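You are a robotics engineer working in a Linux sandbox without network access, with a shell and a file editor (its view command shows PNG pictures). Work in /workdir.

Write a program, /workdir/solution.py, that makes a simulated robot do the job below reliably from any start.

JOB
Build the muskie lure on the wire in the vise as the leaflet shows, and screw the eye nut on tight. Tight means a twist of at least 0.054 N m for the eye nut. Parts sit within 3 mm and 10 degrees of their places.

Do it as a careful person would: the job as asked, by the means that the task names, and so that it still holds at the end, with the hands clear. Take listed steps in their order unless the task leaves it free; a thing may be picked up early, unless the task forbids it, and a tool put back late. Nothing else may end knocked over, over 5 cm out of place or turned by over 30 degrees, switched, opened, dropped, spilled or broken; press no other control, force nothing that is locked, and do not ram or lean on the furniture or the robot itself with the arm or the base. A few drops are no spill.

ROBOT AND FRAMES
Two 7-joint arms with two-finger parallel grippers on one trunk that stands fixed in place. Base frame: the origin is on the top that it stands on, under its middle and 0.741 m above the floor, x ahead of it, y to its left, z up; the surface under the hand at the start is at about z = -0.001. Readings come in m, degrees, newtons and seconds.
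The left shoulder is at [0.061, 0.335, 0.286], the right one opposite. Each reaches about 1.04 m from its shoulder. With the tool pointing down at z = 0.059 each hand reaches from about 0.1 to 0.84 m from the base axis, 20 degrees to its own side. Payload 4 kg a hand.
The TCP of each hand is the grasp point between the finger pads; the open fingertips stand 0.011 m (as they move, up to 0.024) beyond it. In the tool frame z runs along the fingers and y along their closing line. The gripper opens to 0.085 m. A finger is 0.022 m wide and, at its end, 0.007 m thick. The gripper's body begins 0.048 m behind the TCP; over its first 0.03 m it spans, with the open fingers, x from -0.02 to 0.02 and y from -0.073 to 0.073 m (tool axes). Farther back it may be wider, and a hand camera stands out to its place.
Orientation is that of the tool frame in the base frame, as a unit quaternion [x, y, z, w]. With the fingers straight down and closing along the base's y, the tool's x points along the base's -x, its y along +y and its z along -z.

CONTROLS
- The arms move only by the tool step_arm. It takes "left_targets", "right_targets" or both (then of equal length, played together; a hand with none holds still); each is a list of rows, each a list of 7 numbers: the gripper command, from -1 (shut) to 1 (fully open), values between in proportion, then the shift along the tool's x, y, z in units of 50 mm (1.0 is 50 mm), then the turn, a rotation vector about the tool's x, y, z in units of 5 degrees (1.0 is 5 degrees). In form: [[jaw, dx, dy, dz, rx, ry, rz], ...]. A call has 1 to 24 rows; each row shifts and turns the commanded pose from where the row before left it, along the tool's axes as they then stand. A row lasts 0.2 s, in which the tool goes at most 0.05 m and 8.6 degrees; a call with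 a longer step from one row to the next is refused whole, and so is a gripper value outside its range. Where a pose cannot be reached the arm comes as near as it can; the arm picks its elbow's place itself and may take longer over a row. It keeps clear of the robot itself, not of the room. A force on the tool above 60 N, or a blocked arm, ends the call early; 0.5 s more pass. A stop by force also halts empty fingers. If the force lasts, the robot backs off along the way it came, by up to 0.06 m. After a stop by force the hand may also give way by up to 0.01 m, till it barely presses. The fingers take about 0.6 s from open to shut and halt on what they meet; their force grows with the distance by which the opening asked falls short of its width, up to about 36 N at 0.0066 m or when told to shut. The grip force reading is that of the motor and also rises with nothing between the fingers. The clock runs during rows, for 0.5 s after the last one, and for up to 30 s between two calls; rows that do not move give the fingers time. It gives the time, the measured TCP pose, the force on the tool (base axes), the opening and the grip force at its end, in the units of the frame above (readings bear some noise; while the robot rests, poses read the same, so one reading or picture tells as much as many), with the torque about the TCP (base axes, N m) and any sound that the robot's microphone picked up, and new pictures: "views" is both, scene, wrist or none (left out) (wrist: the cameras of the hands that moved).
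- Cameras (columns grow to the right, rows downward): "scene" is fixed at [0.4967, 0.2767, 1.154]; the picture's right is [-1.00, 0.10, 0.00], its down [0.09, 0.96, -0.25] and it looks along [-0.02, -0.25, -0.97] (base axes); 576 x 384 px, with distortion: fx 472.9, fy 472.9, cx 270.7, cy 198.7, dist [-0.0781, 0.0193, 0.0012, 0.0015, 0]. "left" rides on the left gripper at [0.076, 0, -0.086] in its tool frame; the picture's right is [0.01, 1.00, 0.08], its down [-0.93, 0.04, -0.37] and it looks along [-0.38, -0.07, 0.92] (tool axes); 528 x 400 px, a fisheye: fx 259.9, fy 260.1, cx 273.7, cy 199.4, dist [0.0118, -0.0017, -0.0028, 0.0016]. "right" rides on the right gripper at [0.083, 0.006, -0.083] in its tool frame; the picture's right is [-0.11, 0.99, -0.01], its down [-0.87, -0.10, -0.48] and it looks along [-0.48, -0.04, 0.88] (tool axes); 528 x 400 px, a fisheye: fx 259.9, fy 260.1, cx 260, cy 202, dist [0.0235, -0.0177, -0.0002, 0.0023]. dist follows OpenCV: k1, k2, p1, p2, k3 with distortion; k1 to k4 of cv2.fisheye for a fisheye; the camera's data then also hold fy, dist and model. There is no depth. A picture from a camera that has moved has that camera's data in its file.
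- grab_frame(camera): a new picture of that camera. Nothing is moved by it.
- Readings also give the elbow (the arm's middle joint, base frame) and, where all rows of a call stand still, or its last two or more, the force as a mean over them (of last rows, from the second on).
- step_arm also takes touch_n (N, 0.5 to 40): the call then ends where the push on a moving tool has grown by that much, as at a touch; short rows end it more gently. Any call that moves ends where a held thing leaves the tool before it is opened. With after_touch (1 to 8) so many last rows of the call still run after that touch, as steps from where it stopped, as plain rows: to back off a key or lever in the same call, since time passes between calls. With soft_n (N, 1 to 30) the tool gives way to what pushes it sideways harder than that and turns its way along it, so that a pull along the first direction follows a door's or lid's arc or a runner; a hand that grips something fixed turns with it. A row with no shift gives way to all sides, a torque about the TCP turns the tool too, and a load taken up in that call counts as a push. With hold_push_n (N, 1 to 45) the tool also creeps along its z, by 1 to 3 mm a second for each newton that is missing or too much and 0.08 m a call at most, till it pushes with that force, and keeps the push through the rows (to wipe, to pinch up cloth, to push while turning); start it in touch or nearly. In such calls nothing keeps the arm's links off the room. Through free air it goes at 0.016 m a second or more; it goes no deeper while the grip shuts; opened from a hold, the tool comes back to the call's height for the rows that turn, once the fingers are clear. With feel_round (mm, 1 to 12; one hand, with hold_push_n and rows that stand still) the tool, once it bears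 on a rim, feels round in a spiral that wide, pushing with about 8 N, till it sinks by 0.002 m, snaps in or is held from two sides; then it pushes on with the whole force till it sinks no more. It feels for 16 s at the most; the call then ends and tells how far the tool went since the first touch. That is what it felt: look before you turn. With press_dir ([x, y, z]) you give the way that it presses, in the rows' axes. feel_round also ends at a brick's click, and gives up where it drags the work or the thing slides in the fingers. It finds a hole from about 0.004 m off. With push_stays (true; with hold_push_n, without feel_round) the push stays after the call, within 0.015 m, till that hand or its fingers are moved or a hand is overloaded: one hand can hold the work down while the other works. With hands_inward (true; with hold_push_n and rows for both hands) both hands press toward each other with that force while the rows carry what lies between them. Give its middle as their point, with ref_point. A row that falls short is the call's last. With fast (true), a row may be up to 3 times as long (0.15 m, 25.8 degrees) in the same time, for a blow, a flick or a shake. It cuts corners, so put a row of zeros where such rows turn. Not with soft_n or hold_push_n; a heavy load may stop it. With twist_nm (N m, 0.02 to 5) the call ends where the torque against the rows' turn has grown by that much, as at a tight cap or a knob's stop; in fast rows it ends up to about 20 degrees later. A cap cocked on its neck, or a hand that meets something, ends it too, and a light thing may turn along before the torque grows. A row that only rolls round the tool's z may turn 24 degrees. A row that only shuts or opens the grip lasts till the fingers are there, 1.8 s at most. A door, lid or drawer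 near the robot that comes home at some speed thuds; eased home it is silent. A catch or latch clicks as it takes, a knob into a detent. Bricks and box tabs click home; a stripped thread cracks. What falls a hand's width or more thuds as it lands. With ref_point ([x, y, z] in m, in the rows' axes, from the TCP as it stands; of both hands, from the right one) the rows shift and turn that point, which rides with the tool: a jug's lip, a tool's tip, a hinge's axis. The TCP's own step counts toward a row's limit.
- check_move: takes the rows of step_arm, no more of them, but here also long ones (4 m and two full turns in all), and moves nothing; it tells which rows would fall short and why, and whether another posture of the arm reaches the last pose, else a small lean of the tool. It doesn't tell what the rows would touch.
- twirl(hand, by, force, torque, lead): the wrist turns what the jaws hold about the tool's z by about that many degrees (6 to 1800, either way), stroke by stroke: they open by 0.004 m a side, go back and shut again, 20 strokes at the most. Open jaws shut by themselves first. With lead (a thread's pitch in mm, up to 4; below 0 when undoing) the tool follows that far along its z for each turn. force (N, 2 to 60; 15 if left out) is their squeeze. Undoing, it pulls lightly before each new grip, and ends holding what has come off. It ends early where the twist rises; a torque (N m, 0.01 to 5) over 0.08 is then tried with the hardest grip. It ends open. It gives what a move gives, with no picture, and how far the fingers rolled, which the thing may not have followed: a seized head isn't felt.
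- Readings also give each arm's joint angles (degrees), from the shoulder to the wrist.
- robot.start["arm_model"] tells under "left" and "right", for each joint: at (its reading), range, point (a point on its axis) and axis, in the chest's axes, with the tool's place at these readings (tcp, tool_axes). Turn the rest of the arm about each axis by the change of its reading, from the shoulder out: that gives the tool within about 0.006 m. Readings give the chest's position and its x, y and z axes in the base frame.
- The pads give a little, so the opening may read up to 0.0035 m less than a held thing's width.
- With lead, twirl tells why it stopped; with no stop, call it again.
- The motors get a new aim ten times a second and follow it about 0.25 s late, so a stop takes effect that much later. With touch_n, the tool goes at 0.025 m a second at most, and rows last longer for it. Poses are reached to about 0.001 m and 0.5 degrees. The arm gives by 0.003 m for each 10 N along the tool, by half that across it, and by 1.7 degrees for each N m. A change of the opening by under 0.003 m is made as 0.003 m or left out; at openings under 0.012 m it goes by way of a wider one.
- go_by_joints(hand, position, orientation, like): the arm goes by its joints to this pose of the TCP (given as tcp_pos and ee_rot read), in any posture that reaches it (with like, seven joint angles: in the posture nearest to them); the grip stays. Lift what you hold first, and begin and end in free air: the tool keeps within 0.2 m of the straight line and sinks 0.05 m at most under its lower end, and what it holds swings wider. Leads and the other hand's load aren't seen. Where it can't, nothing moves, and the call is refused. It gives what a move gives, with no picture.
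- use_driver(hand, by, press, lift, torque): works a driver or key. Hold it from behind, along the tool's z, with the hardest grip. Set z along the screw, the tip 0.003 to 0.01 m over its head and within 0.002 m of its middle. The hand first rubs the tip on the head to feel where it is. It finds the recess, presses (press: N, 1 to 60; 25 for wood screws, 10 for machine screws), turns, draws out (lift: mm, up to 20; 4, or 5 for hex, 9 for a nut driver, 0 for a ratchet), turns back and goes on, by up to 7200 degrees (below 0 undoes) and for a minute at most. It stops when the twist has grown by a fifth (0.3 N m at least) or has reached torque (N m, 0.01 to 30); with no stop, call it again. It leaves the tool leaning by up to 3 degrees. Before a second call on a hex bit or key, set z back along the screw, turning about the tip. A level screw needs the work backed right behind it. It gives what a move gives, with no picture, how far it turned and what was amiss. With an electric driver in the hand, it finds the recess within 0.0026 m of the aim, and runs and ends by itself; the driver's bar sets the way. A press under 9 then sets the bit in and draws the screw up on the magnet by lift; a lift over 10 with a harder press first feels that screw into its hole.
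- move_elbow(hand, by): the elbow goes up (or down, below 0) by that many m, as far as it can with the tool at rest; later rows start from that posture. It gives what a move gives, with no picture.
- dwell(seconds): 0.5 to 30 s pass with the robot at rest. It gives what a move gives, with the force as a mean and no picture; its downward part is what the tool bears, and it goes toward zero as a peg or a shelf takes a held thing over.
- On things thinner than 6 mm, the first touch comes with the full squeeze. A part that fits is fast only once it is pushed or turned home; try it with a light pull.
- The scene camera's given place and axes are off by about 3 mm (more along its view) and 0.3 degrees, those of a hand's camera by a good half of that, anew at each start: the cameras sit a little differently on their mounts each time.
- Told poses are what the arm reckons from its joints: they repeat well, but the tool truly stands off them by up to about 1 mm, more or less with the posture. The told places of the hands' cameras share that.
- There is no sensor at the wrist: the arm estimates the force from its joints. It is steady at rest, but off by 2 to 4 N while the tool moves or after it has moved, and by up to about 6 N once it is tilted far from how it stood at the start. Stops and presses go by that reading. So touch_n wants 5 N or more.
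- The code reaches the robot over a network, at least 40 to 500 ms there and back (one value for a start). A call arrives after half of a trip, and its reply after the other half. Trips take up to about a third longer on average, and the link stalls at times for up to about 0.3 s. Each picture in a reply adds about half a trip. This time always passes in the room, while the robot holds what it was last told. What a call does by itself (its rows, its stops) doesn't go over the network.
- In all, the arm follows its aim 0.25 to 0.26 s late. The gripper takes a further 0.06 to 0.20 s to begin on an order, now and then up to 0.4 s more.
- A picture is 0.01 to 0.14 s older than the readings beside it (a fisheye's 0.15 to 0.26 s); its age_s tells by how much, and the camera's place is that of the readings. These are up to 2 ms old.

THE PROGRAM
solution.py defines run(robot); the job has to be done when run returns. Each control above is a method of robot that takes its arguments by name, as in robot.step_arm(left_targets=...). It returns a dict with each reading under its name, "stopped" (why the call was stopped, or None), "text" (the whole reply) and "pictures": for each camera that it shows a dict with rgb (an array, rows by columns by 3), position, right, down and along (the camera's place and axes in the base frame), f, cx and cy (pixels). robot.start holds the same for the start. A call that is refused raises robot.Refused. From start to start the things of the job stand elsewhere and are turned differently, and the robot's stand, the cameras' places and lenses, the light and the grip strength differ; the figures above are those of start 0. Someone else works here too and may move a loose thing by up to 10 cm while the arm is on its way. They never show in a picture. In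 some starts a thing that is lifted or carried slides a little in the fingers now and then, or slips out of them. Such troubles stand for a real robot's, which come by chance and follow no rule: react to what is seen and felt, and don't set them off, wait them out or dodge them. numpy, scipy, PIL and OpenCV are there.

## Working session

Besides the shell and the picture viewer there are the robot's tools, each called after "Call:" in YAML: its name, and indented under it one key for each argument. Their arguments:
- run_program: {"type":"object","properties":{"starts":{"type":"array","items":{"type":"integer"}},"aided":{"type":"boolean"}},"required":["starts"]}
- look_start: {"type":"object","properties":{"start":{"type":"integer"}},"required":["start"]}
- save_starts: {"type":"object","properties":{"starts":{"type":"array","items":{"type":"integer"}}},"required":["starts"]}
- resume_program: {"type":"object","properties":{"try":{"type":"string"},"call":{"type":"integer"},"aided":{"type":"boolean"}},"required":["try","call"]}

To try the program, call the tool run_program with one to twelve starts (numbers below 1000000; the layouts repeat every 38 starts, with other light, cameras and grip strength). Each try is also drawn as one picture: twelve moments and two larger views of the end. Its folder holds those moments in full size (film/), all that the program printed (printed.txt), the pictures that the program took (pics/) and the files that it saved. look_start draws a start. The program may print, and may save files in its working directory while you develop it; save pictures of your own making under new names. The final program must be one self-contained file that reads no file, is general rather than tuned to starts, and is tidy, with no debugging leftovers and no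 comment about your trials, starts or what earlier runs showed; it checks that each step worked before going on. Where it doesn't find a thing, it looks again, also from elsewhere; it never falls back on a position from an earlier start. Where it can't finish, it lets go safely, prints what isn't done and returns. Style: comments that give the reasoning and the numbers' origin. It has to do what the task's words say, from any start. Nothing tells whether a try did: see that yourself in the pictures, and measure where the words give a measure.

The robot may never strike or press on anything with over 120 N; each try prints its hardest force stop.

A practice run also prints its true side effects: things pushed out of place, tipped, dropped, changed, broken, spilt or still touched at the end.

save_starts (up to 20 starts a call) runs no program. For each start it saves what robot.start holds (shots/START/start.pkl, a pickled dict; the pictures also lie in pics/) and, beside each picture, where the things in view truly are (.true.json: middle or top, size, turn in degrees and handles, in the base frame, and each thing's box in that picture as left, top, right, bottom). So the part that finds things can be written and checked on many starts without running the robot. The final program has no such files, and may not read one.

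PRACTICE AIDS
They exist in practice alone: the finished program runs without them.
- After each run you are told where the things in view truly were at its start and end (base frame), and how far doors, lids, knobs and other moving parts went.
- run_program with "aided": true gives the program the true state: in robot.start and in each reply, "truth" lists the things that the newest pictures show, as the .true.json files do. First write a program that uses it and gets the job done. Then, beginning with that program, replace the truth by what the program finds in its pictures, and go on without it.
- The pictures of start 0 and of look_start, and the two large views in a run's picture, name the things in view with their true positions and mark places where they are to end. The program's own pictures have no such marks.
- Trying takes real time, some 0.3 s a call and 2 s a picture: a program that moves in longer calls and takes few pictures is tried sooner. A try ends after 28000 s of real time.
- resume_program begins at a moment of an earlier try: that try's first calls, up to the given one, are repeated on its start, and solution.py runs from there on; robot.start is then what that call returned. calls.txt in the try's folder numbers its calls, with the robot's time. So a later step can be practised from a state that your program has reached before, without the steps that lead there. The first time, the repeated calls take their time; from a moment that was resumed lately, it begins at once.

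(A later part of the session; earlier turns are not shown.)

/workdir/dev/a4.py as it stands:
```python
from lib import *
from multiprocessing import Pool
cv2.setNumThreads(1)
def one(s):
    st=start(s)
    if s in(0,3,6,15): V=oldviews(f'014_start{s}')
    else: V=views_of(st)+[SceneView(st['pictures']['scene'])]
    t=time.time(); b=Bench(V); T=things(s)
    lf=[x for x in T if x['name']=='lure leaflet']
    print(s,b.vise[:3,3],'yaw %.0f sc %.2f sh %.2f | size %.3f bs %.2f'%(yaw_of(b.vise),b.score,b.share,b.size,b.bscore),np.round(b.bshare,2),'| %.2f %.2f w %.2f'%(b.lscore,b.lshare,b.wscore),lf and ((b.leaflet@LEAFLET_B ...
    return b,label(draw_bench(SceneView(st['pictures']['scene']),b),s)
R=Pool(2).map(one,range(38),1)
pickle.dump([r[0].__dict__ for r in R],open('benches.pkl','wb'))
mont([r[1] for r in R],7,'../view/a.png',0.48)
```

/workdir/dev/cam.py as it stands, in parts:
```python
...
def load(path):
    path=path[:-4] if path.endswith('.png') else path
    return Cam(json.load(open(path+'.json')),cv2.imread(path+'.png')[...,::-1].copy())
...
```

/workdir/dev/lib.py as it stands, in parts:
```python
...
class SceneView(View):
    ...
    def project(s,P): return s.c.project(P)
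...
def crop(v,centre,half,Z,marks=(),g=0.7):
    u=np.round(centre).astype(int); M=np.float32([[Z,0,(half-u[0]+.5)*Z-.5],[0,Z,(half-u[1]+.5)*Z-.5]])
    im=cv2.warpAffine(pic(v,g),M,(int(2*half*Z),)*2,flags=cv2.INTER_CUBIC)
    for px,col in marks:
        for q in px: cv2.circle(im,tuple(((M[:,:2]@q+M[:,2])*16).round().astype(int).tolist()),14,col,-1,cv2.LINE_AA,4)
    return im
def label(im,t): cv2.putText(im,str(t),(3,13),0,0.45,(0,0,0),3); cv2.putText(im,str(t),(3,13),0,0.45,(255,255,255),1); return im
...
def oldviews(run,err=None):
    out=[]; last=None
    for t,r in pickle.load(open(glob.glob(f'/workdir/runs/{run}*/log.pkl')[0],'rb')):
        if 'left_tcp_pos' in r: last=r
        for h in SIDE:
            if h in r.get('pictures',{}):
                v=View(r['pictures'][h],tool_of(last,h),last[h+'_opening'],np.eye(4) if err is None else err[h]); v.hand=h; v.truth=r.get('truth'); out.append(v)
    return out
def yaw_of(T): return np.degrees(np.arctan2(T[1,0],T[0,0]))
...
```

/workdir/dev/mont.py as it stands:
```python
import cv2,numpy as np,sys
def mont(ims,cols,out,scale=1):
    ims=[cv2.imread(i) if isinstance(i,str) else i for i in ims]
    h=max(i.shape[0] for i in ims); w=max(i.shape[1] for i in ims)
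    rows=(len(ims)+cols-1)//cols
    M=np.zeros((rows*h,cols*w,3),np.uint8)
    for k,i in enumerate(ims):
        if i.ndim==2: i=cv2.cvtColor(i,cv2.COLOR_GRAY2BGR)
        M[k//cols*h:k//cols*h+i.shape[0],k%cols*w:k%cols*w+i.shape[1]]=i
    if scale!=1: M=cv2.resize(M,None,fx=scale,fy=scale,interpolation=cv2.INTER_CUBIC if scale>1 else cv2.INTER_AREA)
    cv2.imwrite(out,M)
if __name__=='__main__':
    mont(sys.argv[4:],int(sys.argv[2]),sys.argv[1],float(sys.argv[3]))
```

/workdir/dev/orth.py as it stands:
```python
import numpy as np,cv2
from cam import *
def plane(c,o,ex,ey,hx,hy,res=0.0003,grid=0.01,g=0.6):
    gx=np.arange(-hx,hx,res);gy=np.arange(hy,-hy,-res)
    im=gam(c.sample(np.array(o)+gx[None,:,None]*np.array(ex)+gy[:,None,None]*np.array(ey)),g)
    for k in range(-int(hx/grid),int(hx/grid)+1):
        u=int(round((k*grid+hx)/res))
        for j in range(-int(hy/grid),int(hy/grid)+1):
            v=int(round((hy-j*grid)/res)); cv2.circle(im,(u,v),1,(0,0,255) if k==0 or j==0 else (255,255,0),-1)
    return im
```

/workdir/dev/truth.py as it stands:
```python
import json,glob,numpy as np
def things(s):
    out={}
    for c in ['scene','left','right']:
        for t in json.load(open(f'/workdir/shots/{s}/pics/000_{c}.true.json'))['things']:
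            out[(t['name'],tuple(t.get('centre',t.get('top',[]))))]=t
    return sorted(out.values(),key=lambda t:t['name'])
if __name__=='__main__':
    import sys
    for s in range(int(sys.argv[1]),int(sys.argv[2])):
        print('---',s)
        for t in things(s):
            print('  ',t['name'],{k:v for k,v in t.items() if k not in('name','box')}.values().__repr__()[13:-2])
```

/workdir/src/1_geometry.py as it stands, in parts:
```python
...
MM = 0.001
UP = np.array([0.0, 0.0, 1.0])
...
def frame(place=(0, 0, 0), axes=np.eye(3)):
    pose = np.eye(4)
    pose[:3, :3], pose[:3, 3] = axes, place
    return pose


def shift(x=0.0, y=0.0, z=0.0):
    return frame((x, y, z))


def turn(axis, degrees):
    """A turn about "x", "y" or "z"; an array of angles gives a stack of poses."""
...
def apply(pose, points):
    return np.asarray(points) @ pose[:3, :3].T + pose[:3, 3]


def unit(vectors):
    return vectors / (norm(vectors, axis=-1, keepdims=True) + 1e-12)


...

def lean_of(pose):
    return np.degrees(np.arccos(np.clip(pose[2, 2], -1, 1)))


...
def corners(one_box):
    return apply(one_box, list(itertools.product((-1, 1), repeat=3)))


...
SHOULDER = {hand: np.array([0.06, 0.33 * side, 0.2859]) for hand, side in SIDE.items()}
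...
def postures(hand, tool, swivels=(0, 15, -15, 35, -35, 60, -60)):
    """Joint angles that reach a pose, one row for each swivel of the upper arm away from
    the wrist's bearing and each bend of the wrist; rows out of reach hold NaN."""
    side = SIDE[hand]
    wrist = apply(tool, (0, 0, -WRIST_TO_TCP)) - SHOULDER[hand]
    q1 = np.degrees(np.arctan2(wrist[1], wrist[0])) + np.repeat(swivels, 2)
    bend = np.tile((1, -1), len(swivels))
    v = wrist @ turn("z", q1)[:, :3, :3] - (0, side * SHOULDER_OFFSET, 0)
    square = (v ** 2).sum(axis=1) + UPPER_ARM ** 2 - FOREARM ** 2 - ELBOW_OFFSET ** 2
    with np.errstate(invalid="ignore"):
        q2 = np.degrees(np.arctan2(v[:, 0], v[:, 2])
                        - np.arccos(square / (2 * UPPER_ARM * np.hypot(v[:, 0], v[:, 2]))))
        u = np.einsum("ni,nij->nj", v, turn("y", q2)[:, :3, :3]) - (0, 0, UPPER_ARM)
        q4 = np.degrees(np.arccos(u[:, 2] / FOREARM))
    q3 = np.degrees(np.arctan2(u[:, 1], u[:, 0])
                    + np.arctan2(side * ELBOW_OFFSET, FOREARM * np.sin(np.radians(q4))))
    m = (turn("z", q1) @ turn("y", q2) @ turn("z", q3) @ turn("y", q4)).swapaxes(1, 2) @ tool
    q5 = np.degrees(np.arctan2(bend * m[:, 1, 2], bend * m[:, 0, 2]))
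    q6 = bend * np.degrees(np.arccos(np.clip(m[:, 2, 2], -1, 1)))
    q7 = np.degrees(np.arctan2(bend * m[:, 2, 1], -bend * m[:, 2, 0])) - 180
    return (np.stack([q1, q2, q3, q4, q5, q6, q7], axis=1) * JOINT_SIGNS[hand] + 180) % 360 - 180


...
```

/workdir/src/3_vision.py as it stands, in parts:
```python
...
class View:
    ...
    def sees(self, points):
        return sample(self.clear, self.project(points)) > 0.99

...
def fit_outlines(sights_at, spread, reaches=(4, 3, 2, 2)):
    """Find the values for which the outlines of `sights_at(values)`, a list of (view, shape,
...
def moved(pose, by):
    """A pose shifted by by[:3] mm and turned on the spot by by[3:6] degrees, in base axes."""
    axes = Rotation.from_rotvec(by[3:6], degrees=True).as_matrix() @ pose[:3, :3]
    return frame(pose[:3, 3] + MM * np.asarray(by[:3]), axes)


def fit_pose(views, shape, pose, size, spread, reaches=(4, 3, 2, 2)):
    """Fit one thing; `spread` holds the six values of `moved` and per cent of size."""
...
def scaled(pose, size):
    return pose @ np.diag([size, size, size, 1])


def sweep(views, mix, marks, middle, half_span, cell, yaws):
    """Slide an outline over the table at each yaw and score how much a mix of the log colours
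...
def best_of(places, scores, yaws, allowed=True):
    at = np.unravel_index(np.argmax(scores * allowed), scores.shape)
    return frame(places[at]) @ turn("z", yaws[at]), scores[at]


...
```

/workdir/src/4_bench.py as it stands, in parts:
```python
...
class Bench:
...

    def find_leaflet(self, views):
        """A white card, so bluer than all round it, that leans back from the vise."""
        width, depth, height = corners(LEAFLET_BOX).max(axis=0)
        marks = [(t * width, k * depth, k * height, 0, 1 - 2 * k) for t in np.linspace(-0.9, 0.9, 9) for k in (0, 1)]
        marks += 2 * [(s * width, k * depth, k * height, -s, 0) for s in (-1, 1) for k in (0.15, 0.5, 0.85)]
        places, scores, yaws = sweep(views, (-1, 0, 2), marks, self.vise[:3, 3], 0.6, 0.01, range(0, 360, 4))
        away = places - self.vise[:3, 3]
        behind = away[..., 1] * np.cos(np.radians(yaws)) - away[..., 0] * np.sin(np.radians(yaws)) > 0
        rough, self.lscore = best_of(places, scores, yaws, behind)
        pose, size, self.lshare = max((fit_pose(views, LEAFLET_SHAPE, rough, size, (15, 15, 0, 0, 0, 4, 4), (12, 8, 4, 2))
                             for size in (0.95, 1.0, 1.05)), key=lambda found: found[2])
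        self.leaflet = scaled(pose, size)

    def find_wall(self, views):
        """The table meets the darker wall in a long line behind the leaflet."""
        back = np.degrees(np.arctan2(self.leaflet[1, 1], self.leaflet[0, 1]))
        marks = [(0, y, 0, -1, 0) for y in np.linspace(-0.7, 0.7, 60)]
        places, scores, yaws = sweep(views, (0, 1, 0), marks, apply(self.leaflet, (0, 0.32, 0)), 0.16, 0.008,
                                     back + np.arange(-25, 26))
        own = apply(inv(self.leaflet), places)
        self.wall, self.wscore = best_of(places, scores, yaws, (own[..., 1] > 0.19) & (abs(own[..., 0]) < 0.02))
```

View /workdir/view/a.png

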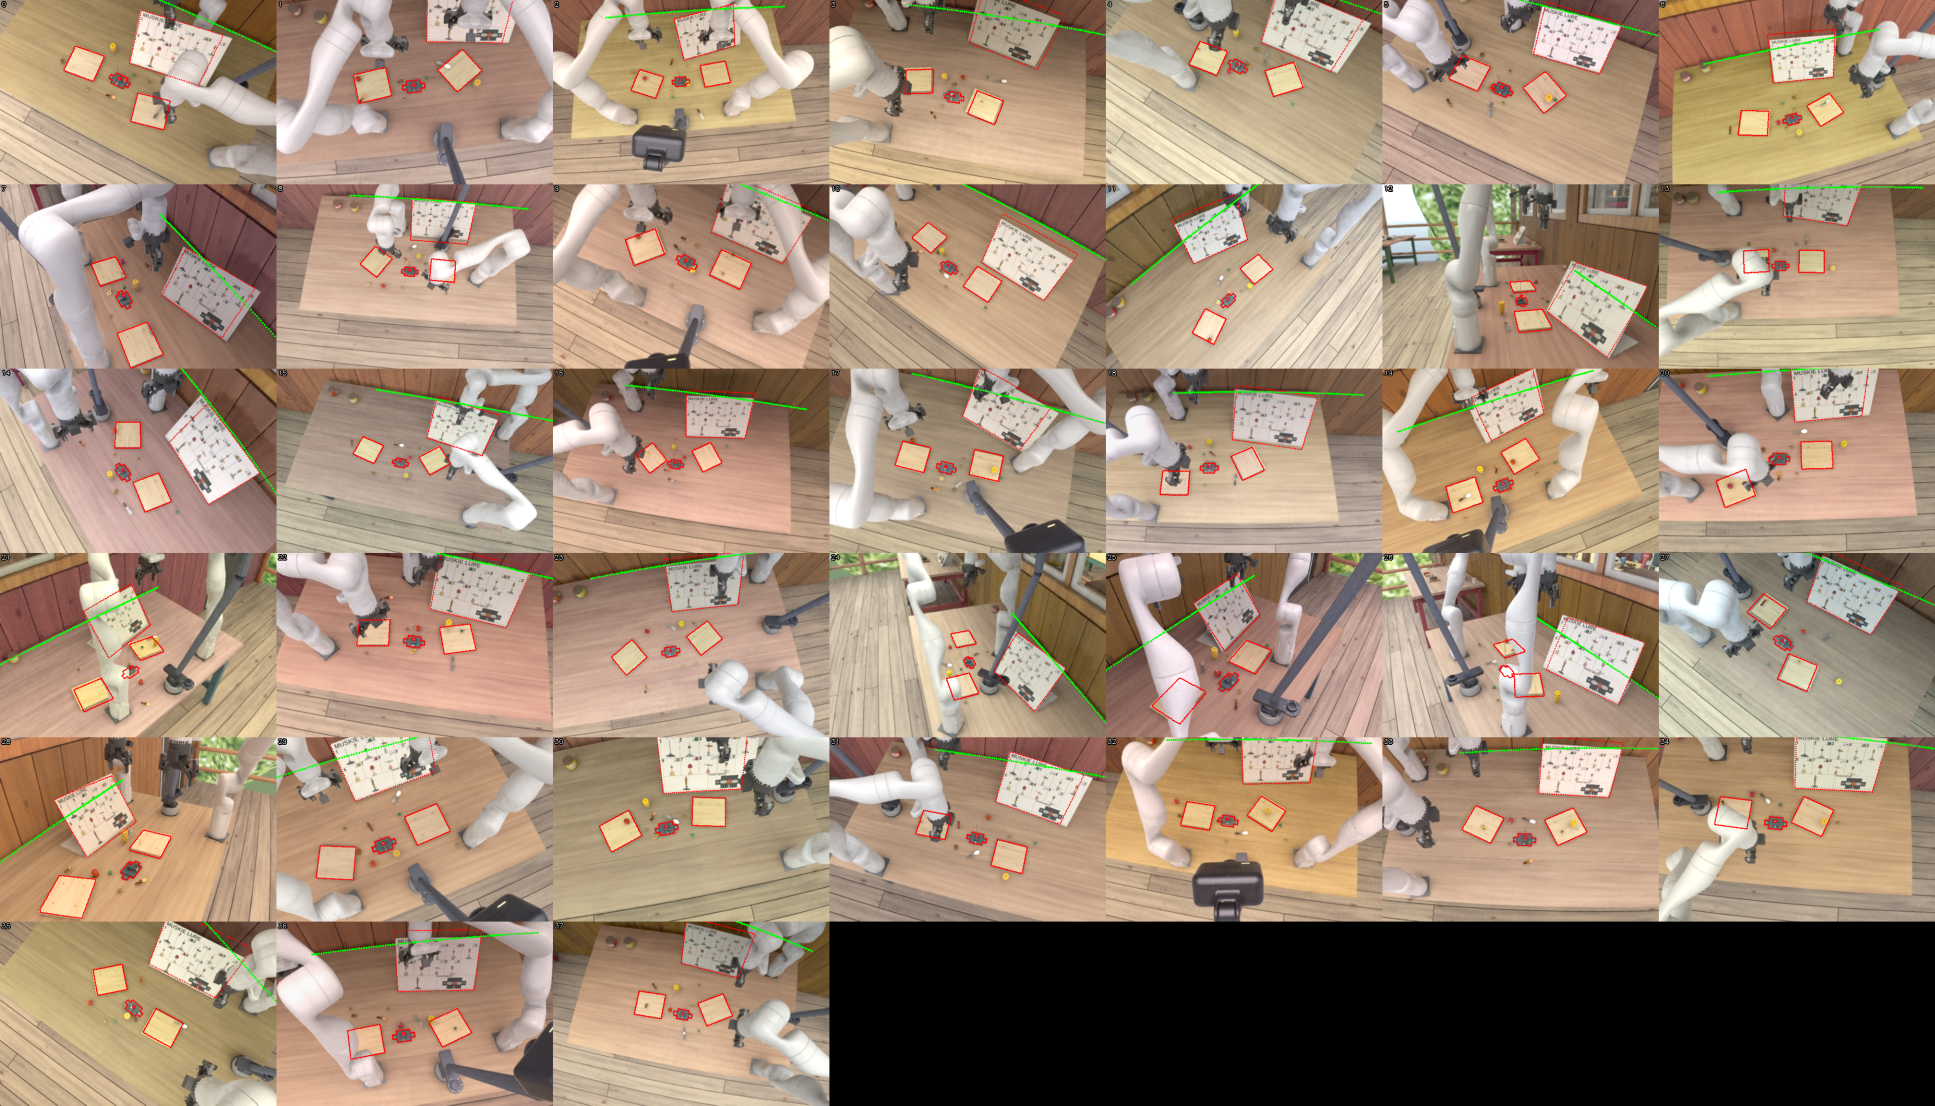

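```bash
cd /workdir/src && python - <<'E'
s=open('4_bench.py').read()
a=s.index('    def find_leaflet');
s=s[:a]+'''    def find_leaflet(self, views):
        """A white card, so bluer than all round it, that leans back from the vise."""
        found = []
        for size in (0.92, 0.96, 1.0, 1.04, 1.08):
            width, depth, height = size * corners(LEAFLET_BOX).max(axis=0)
            marks = [(t * width, k * depth, k * height, 0, 1 - 2 * k)
                     for t in np.linspace(-0.9, 0.9, 9) for k in (0, 1)]
            marks += 2 * [(s * width, k * depth, k * height, -s, 0) for s in (-1, 1) for k in (0.15, 0.5, 0.85)]
            places, scores, yaws = sweep(views, (-1, 0, 1.6), marks, self.vise[:3, 3], 0.6, 0.008, range(0, 360, 3))
            away = places - self.vise[:3, 3]
            behind = away[..., 1] * np.cos(np.radians(yaws)) > away[..., 0] * np.sin(np.radians(yaws))
            found.append((*best_of(places, scores, yaws, behind), size))
        pose, self.lscore, size = max(found, key=lambda one: one[1])
        pose, size, self.lshare = fit_pose(views, LEAFLET_SHAPE, pose, size, (8, 8, 0, 0, 0, 2, 2), (5, 3, 2))
        self.leaflet = scaled(pose, size)

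    def find_wall(self, views):
        """The table meets the darker wall behind the leaflet, roughly along the boards' line."""
        back = np.cross((self.boards[0] - self.boards[1])[:3, 3], UP)
        back = unit(back * (back @ self.leaflet[:3, 1]))
        marks = [(0, y, 0, -1, 0) for y in np.linspace(-0.7, 0.7, 60)]
        places, scores, yaws = sweep(views, (0, 1, 0), marks, self.vise[:3, 3] + 0.55 * back, 0.16, 0.008,
                                     bearing(back) + np.arange(-18, 19))
        self.wall, self.wscore = best_of(places, scores, yaws, abs((places - self.vise[:3, 3]) @ np.cross(back, UP)) < 0.02)


'''
open('4_bench.py','w').write(s)
s=open('1_geometry.py').read()
s=s.replace('def lean_of(','def bearing(vector):\n    return np.degrees(np.arctan2(vector[1], vector[0]))\n\n\ndef lean_of(').replace('np.degrees(np.arctan2(wrist[1], wrist[0])) + np','bearing(wrist) + np')
open('1_geometry.py','w').write(s)
s=open('../dev/a4.py').read()
a=s.index('    print(s,');b=s.index('    return b')
s=s[:a]+'''    print(s,'%.2f %.2f w %.2f'%(b.lscore,b.lshare,b.wscore),lf and ((b.leaflet@LEAFLET_BOX)[:3,3]-lf[0]['centre']).round(3),'wall d %.3f ang %.0f sh %.3f'%(-apply(inv(b.wall),b.vise[:3,3])[0],(yaw_of(b.wall)-bearing((b.boards[0]-b.boards[1])[:3,3]))%180-90,min(-apply(inv(b.wall),p)[0] for p in SHOULDER.values())),flush=True)\n'''+s[b:]
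open('../dev/a4.py','w').write(s)
E
cd ../dev; export OMP_NUM_THREADS=1 OPENBLAS_NUM_THREADS=1; python a4.py | sort -n
cat > a5.py <<'E'
from lib import *
import orth
class W:
    def __init__(s,v): s.v=v
    def sample(s,P): return np.clip(sample(s.v.rgb,s.v.project(P))*230/np.percentile(s.v.rgb,99),0,255)
err={'left':moved(np.eye(4),[0,0,0,-.14,-.12,-.04])@frame(np.array([.7,2.6,3.16])*MM),'right':frame(np.array([1.17,1.0,3.63])*MM)}
V=oldviews('003',err); ims=[]
def best(V,p): return min([v for v in V if v.sees(np.array([p+[a,b,0] for a in(-.05,.05) for b in(-.05,.05)])).all()],key=lambda v:norm(v.eye-p))
for t in things(9):
    if t['name']=='peg board':
        T=shift(*t['centre'][:2],0.0113)@turn('z',t['yaw']); ims.append(orth.plane(W(best(V,T[:3,3])),T[:3,3],T[:3,0]*1.017,T[:3,1]*1.017,0.095,0.085,0.0004,g=1))
B=pickle.load(open('benches.pkl','rb'))
for s in(0,6,15):
    V=oldviews(f'014_start{s}')
    for T in B[s]['boards']:
        v=best(V,T[:3,3]); T,sz,_=fit_pose([v],BOARD_SHAPE,T,B[s]['size'],(3,3,0,0,0,2,2)); T=scaled(T,sz)
        ims.append(orth.plane(W(v),apply(T,[0,0,.014]),T[:3,0],T[:3,1],0.095,0.085,0.0004,g=1.3))
mont(ims,4,'../view/a.png')
E
python a5.py
```

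```text
0 0.47 0.54 w 0.39 [ 0.021  0.001 -0.016] wall d 0.573 ang 10 sh 0.147
1 0.34 0.48 w 0.20 [-0.009  0.012 -0.009] wall d 0.568 ang -2 sh 0.731
2 0.33 0.42 w 0.19 [-0.011  0.002 -0.012] wall d 0.573 ang -4 sh 0.784
3 0.42 0.49 w 0.27 [] wall d 0.568 ang 13 sh 0.170
4 0.40 0.39 w 0.12 [-0.009 -0.014 -0.008] wall d 0.581 ang -2 sh 0.071
5 0.44 0.40 w 0.15 [ 0.005 -0.014 -0.003] wall d 0.613 ang -2 sh 0.188
6 0.52 0.55 w 0.26 [ 0.027  0.002 -0.013] wall d 0.572 ang 3 sh 0.143
7 0.43 0.53 w 0.24 [-0.014  0.001 -0.008] wall d 0.559 ang 4 sh 0.675
8 0.28 0.50 w 0.28 [] wall d 0.582 ang 4 sh 0.264
9 0.30 0.33 w 0.13 [-0.009 -0.012 -0.004] wall d 0.562 ang -9 sh 0.702
10 0.37 0.41 w 0.39 [] wall d 0.570 ang 10 sh 0.293
11 0.40 0.21 w 0.18 [ 0.007  0.006 -0.011] wall d 0.569 ang -8 sh 0.098
12 0.43 0.41 w 0.17 [-0.009 -0.003 -0.007] wall d 0.567 ang 4 sh 0.733
13 0.29 0.50 w 0.16 [ 0.004 -0.008 -0.001] wall d 0.534 ang 0 sh 0.155
14 0.42 0.37 w 0.15 [] wall d 0.687 ang 7 sh 0.310
15 0.41 0.26 w 0.37 [ 0.002  0.013 -0.011] wall d 0.563 ang -2 sh 0.193
16 0.44 0.45 w 0.30 [] wall d 0.567 ang -9 sh 0.170
17 0.34 0.37 w 0.19 [ 0.005  0.016 -0.014] wall d 0.561 ang -8 sh 0.419
18 0.39 0.43 w 0.27 [] wall d 0.569 ang -16 sh 0.191
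19 0.43 0.39 w 0.19 [-0.013  0.005 -0.011] wall d 0.568 ang -16 sh 0.594
20 0.33 0.45 w 0.13 [ 0.033  0.018 -0.018] wall d 0.503 ang -13 sh 0.206
21 0.27 0.30 w 0.18 [-0.006 -0.007 -0.004] wall d 0.575 ang -9 sh 0.747
22 0.37 0.36 w 0.16 [ 0.019 -0.008 -0.002] wall d 0.571 ang -1 sh 0.146
23 0.36 0.50 w 0.26 [ 0.018  0.011 -0.012] wall d 0.570 ang -5 sh 0.181
24 0.28 0.74 w 0.29 [] wall d 0.560 ang 17 sh 0.316
25 0.44 0.45 w 0.20 [-0.006  0.002 -0.007] wall d 0.567 ang 13 sh 0.701
26 0.44 0.49 w 0.17 [-0.002  0.002 -0.01 ] wall d 0.578 ang 12 sh 0.723
27 0.39 0.33 w 0.08 [ 0.    -0.01   0.001] wall d 0.658 ang 18 sh 0.289
28 0.40 0.37 w 0.11 [-0.006  0.016 -0.002] wall d 0.574 ang 18 sh 0.216
29 0.30 0.65 w 0.10 [-0.003 -0.003  0.001] wall d 0.549 ang -6 sh 0.644
30 0.33 0.50 w 0.17 [ 0.024  0.004 -0.019] wall d 0.574 ang -2 sh 0.173
31 0.38 0.49 w 0.26 [] wall d 0.570 ang 12 sh 0.163
32 0.33 0.46 w 0.16 [ 0.001 -0.002 -0.003] wall d 0.582 ang -2 sh 0.804
33 0.40 0.51 w 0.24 [] wall d 0.563 ang -1 sh 0.187
34 0.30 0.56 w 0.19 [] wall d 0.566 ang -2 sh 0.164
35 0.39 0.29 w 0.12 [ 0.001  0.008 -0.005] wall d 0.663 ang -13 sh 0.117
36 0.39 0.44 w 0.24 [-0.007  0.01  -0.007] wall d 0.565 ang -2 sh 0.664
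37 0.39 0.30 w 0.16 [ 0.009  0.008 -0.009] wall d 0.553 ang -8 sh 0.121
```

View /workdir/view/a.png

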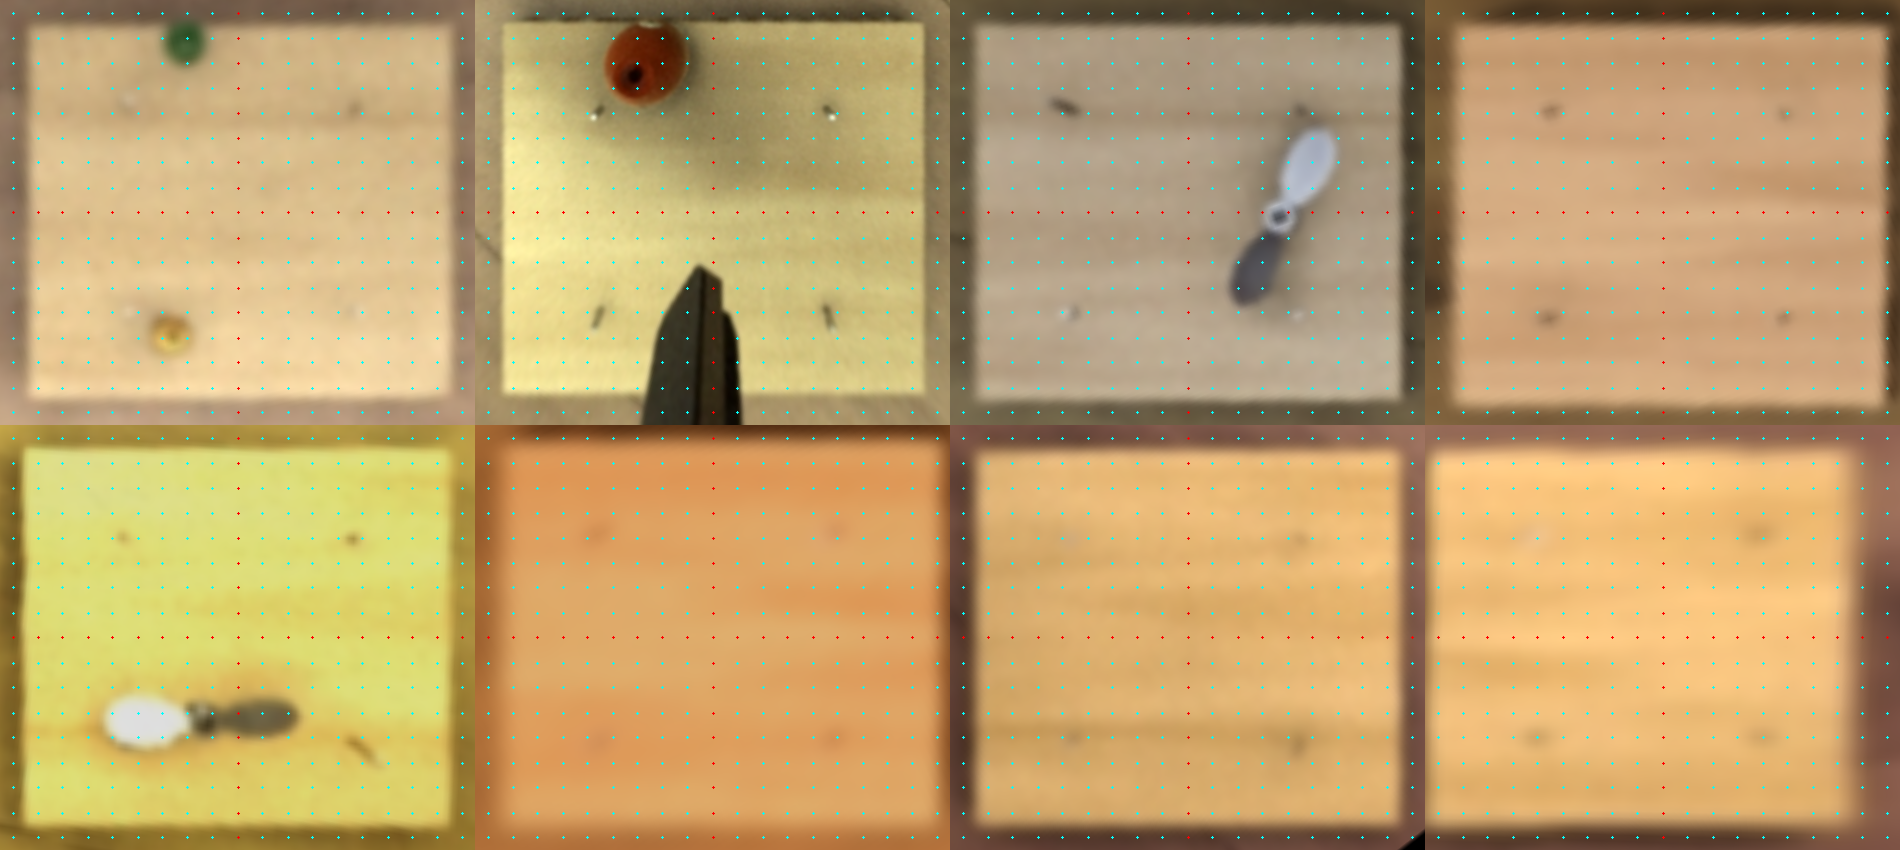

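```bash
cd /workdir/dev; export OMP_NUM_THREADS=1 OPENBLAS_NUM_THREADS=1; cat > a6.py <<'E'
from lib import *
ims=[]
for s in(0,6,15):
    V=oldviews(f'014_start{s}'); t=[x for x in things(s) if x['name']=='lure leaflet'][0]
    k=t['size'][0]/0.414; T=shift(*t['centre'][:2],t['foot_top_z'][0])@turn('z',t['yaw'])@shift(0,-t['size'][1]/2,0)
    best=None
    for a in(55,60,65,70):
        def M(x): return scaled(T@shift(x[0]*MM,x[1]*MM,0)@turn('z',x[2]),k)@turn('x',a+x[3])@np.diag([1+x[4]/100,(261/np.sin(np.radians(a))+x[5])/100,1,1])
        S=[[corners(box(207,(0,100),1))]]
        x,sh=fit_outlines(lambda x:[(v,S,M(x)) for v in V],np.array([3,3,1,3,1,10]),(8,5,3,2))
        if best is None or sh>best[0]: best=(sh,x[:3],a+x[3],x[4],261/np.sin(np.radians(a))+x[5])
    print(s,best)
err={'left':moved(np.eye(4),[0,0,0,-.14,-.12,-.04])@frame(np.array([.7,2.6,3.16])*MM),'right':frame(np.array([1.17,1.0,3.63])*MM)}
V=[v for r in('003','004','005','006','008','009') for v in oldviews(r,err)]
for name in['green bead','brass bead','small copper propeller','large steel propeller','lure head','spotted lure body','eye nut']:
    c=[(v,t) for v in V for t in (v.truth or []) if t['name']==name and 20<v.project(np.array(t['centre']))[0]<500 and 10<v.project(np.array(t['centre']))[1]<330]
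    c.sort(key=lambda x:norm(x[0].eye-x[1]['centre'])); ch=[]
    for v,t in c:
        d=unit(v.eye-t['centre'])
        if all(d@e<0.97 for e in ch) and len(ch)<8:
            ch.append(d); r=norm(v.eye-t['centre']); half=max(t['size'])*.7/r*260
            ims.append(label(cv2.resize(crop(v,v.project(np.array(t['centre'])),half,230/2/half),(230,230)),'%.2f el%.0f'%(r,np.degrees(np.arcsin(d[2])))))
    ims+=[ims[-1]*0]*(8-len(ch))
mont(ims,8,'../view/a.png')
E
python a6.py
```

```text
0 (np.float64(0.9129781500274486), array([ 0.6028, -0.2912,  0.2914]), np.float64(60.20471369642733), np.float64(0.0029687416209280143), np.float64(297.7570195175224))
6 (np.float64(0.865285927969074), array([-1.1578,  0.3157, -0.0902]), np.float64(60.51445978315135), np.float64(0.7682876437027482), np.float64(300.6048336169129))
15 (np.float64(0.6555649595089208), array([ 1.9341, -1.1723,  0.5082]), np.float64(61.11295163039002), np.float64(-0.4396990994995659), np.float64(300.8596184769767))
```

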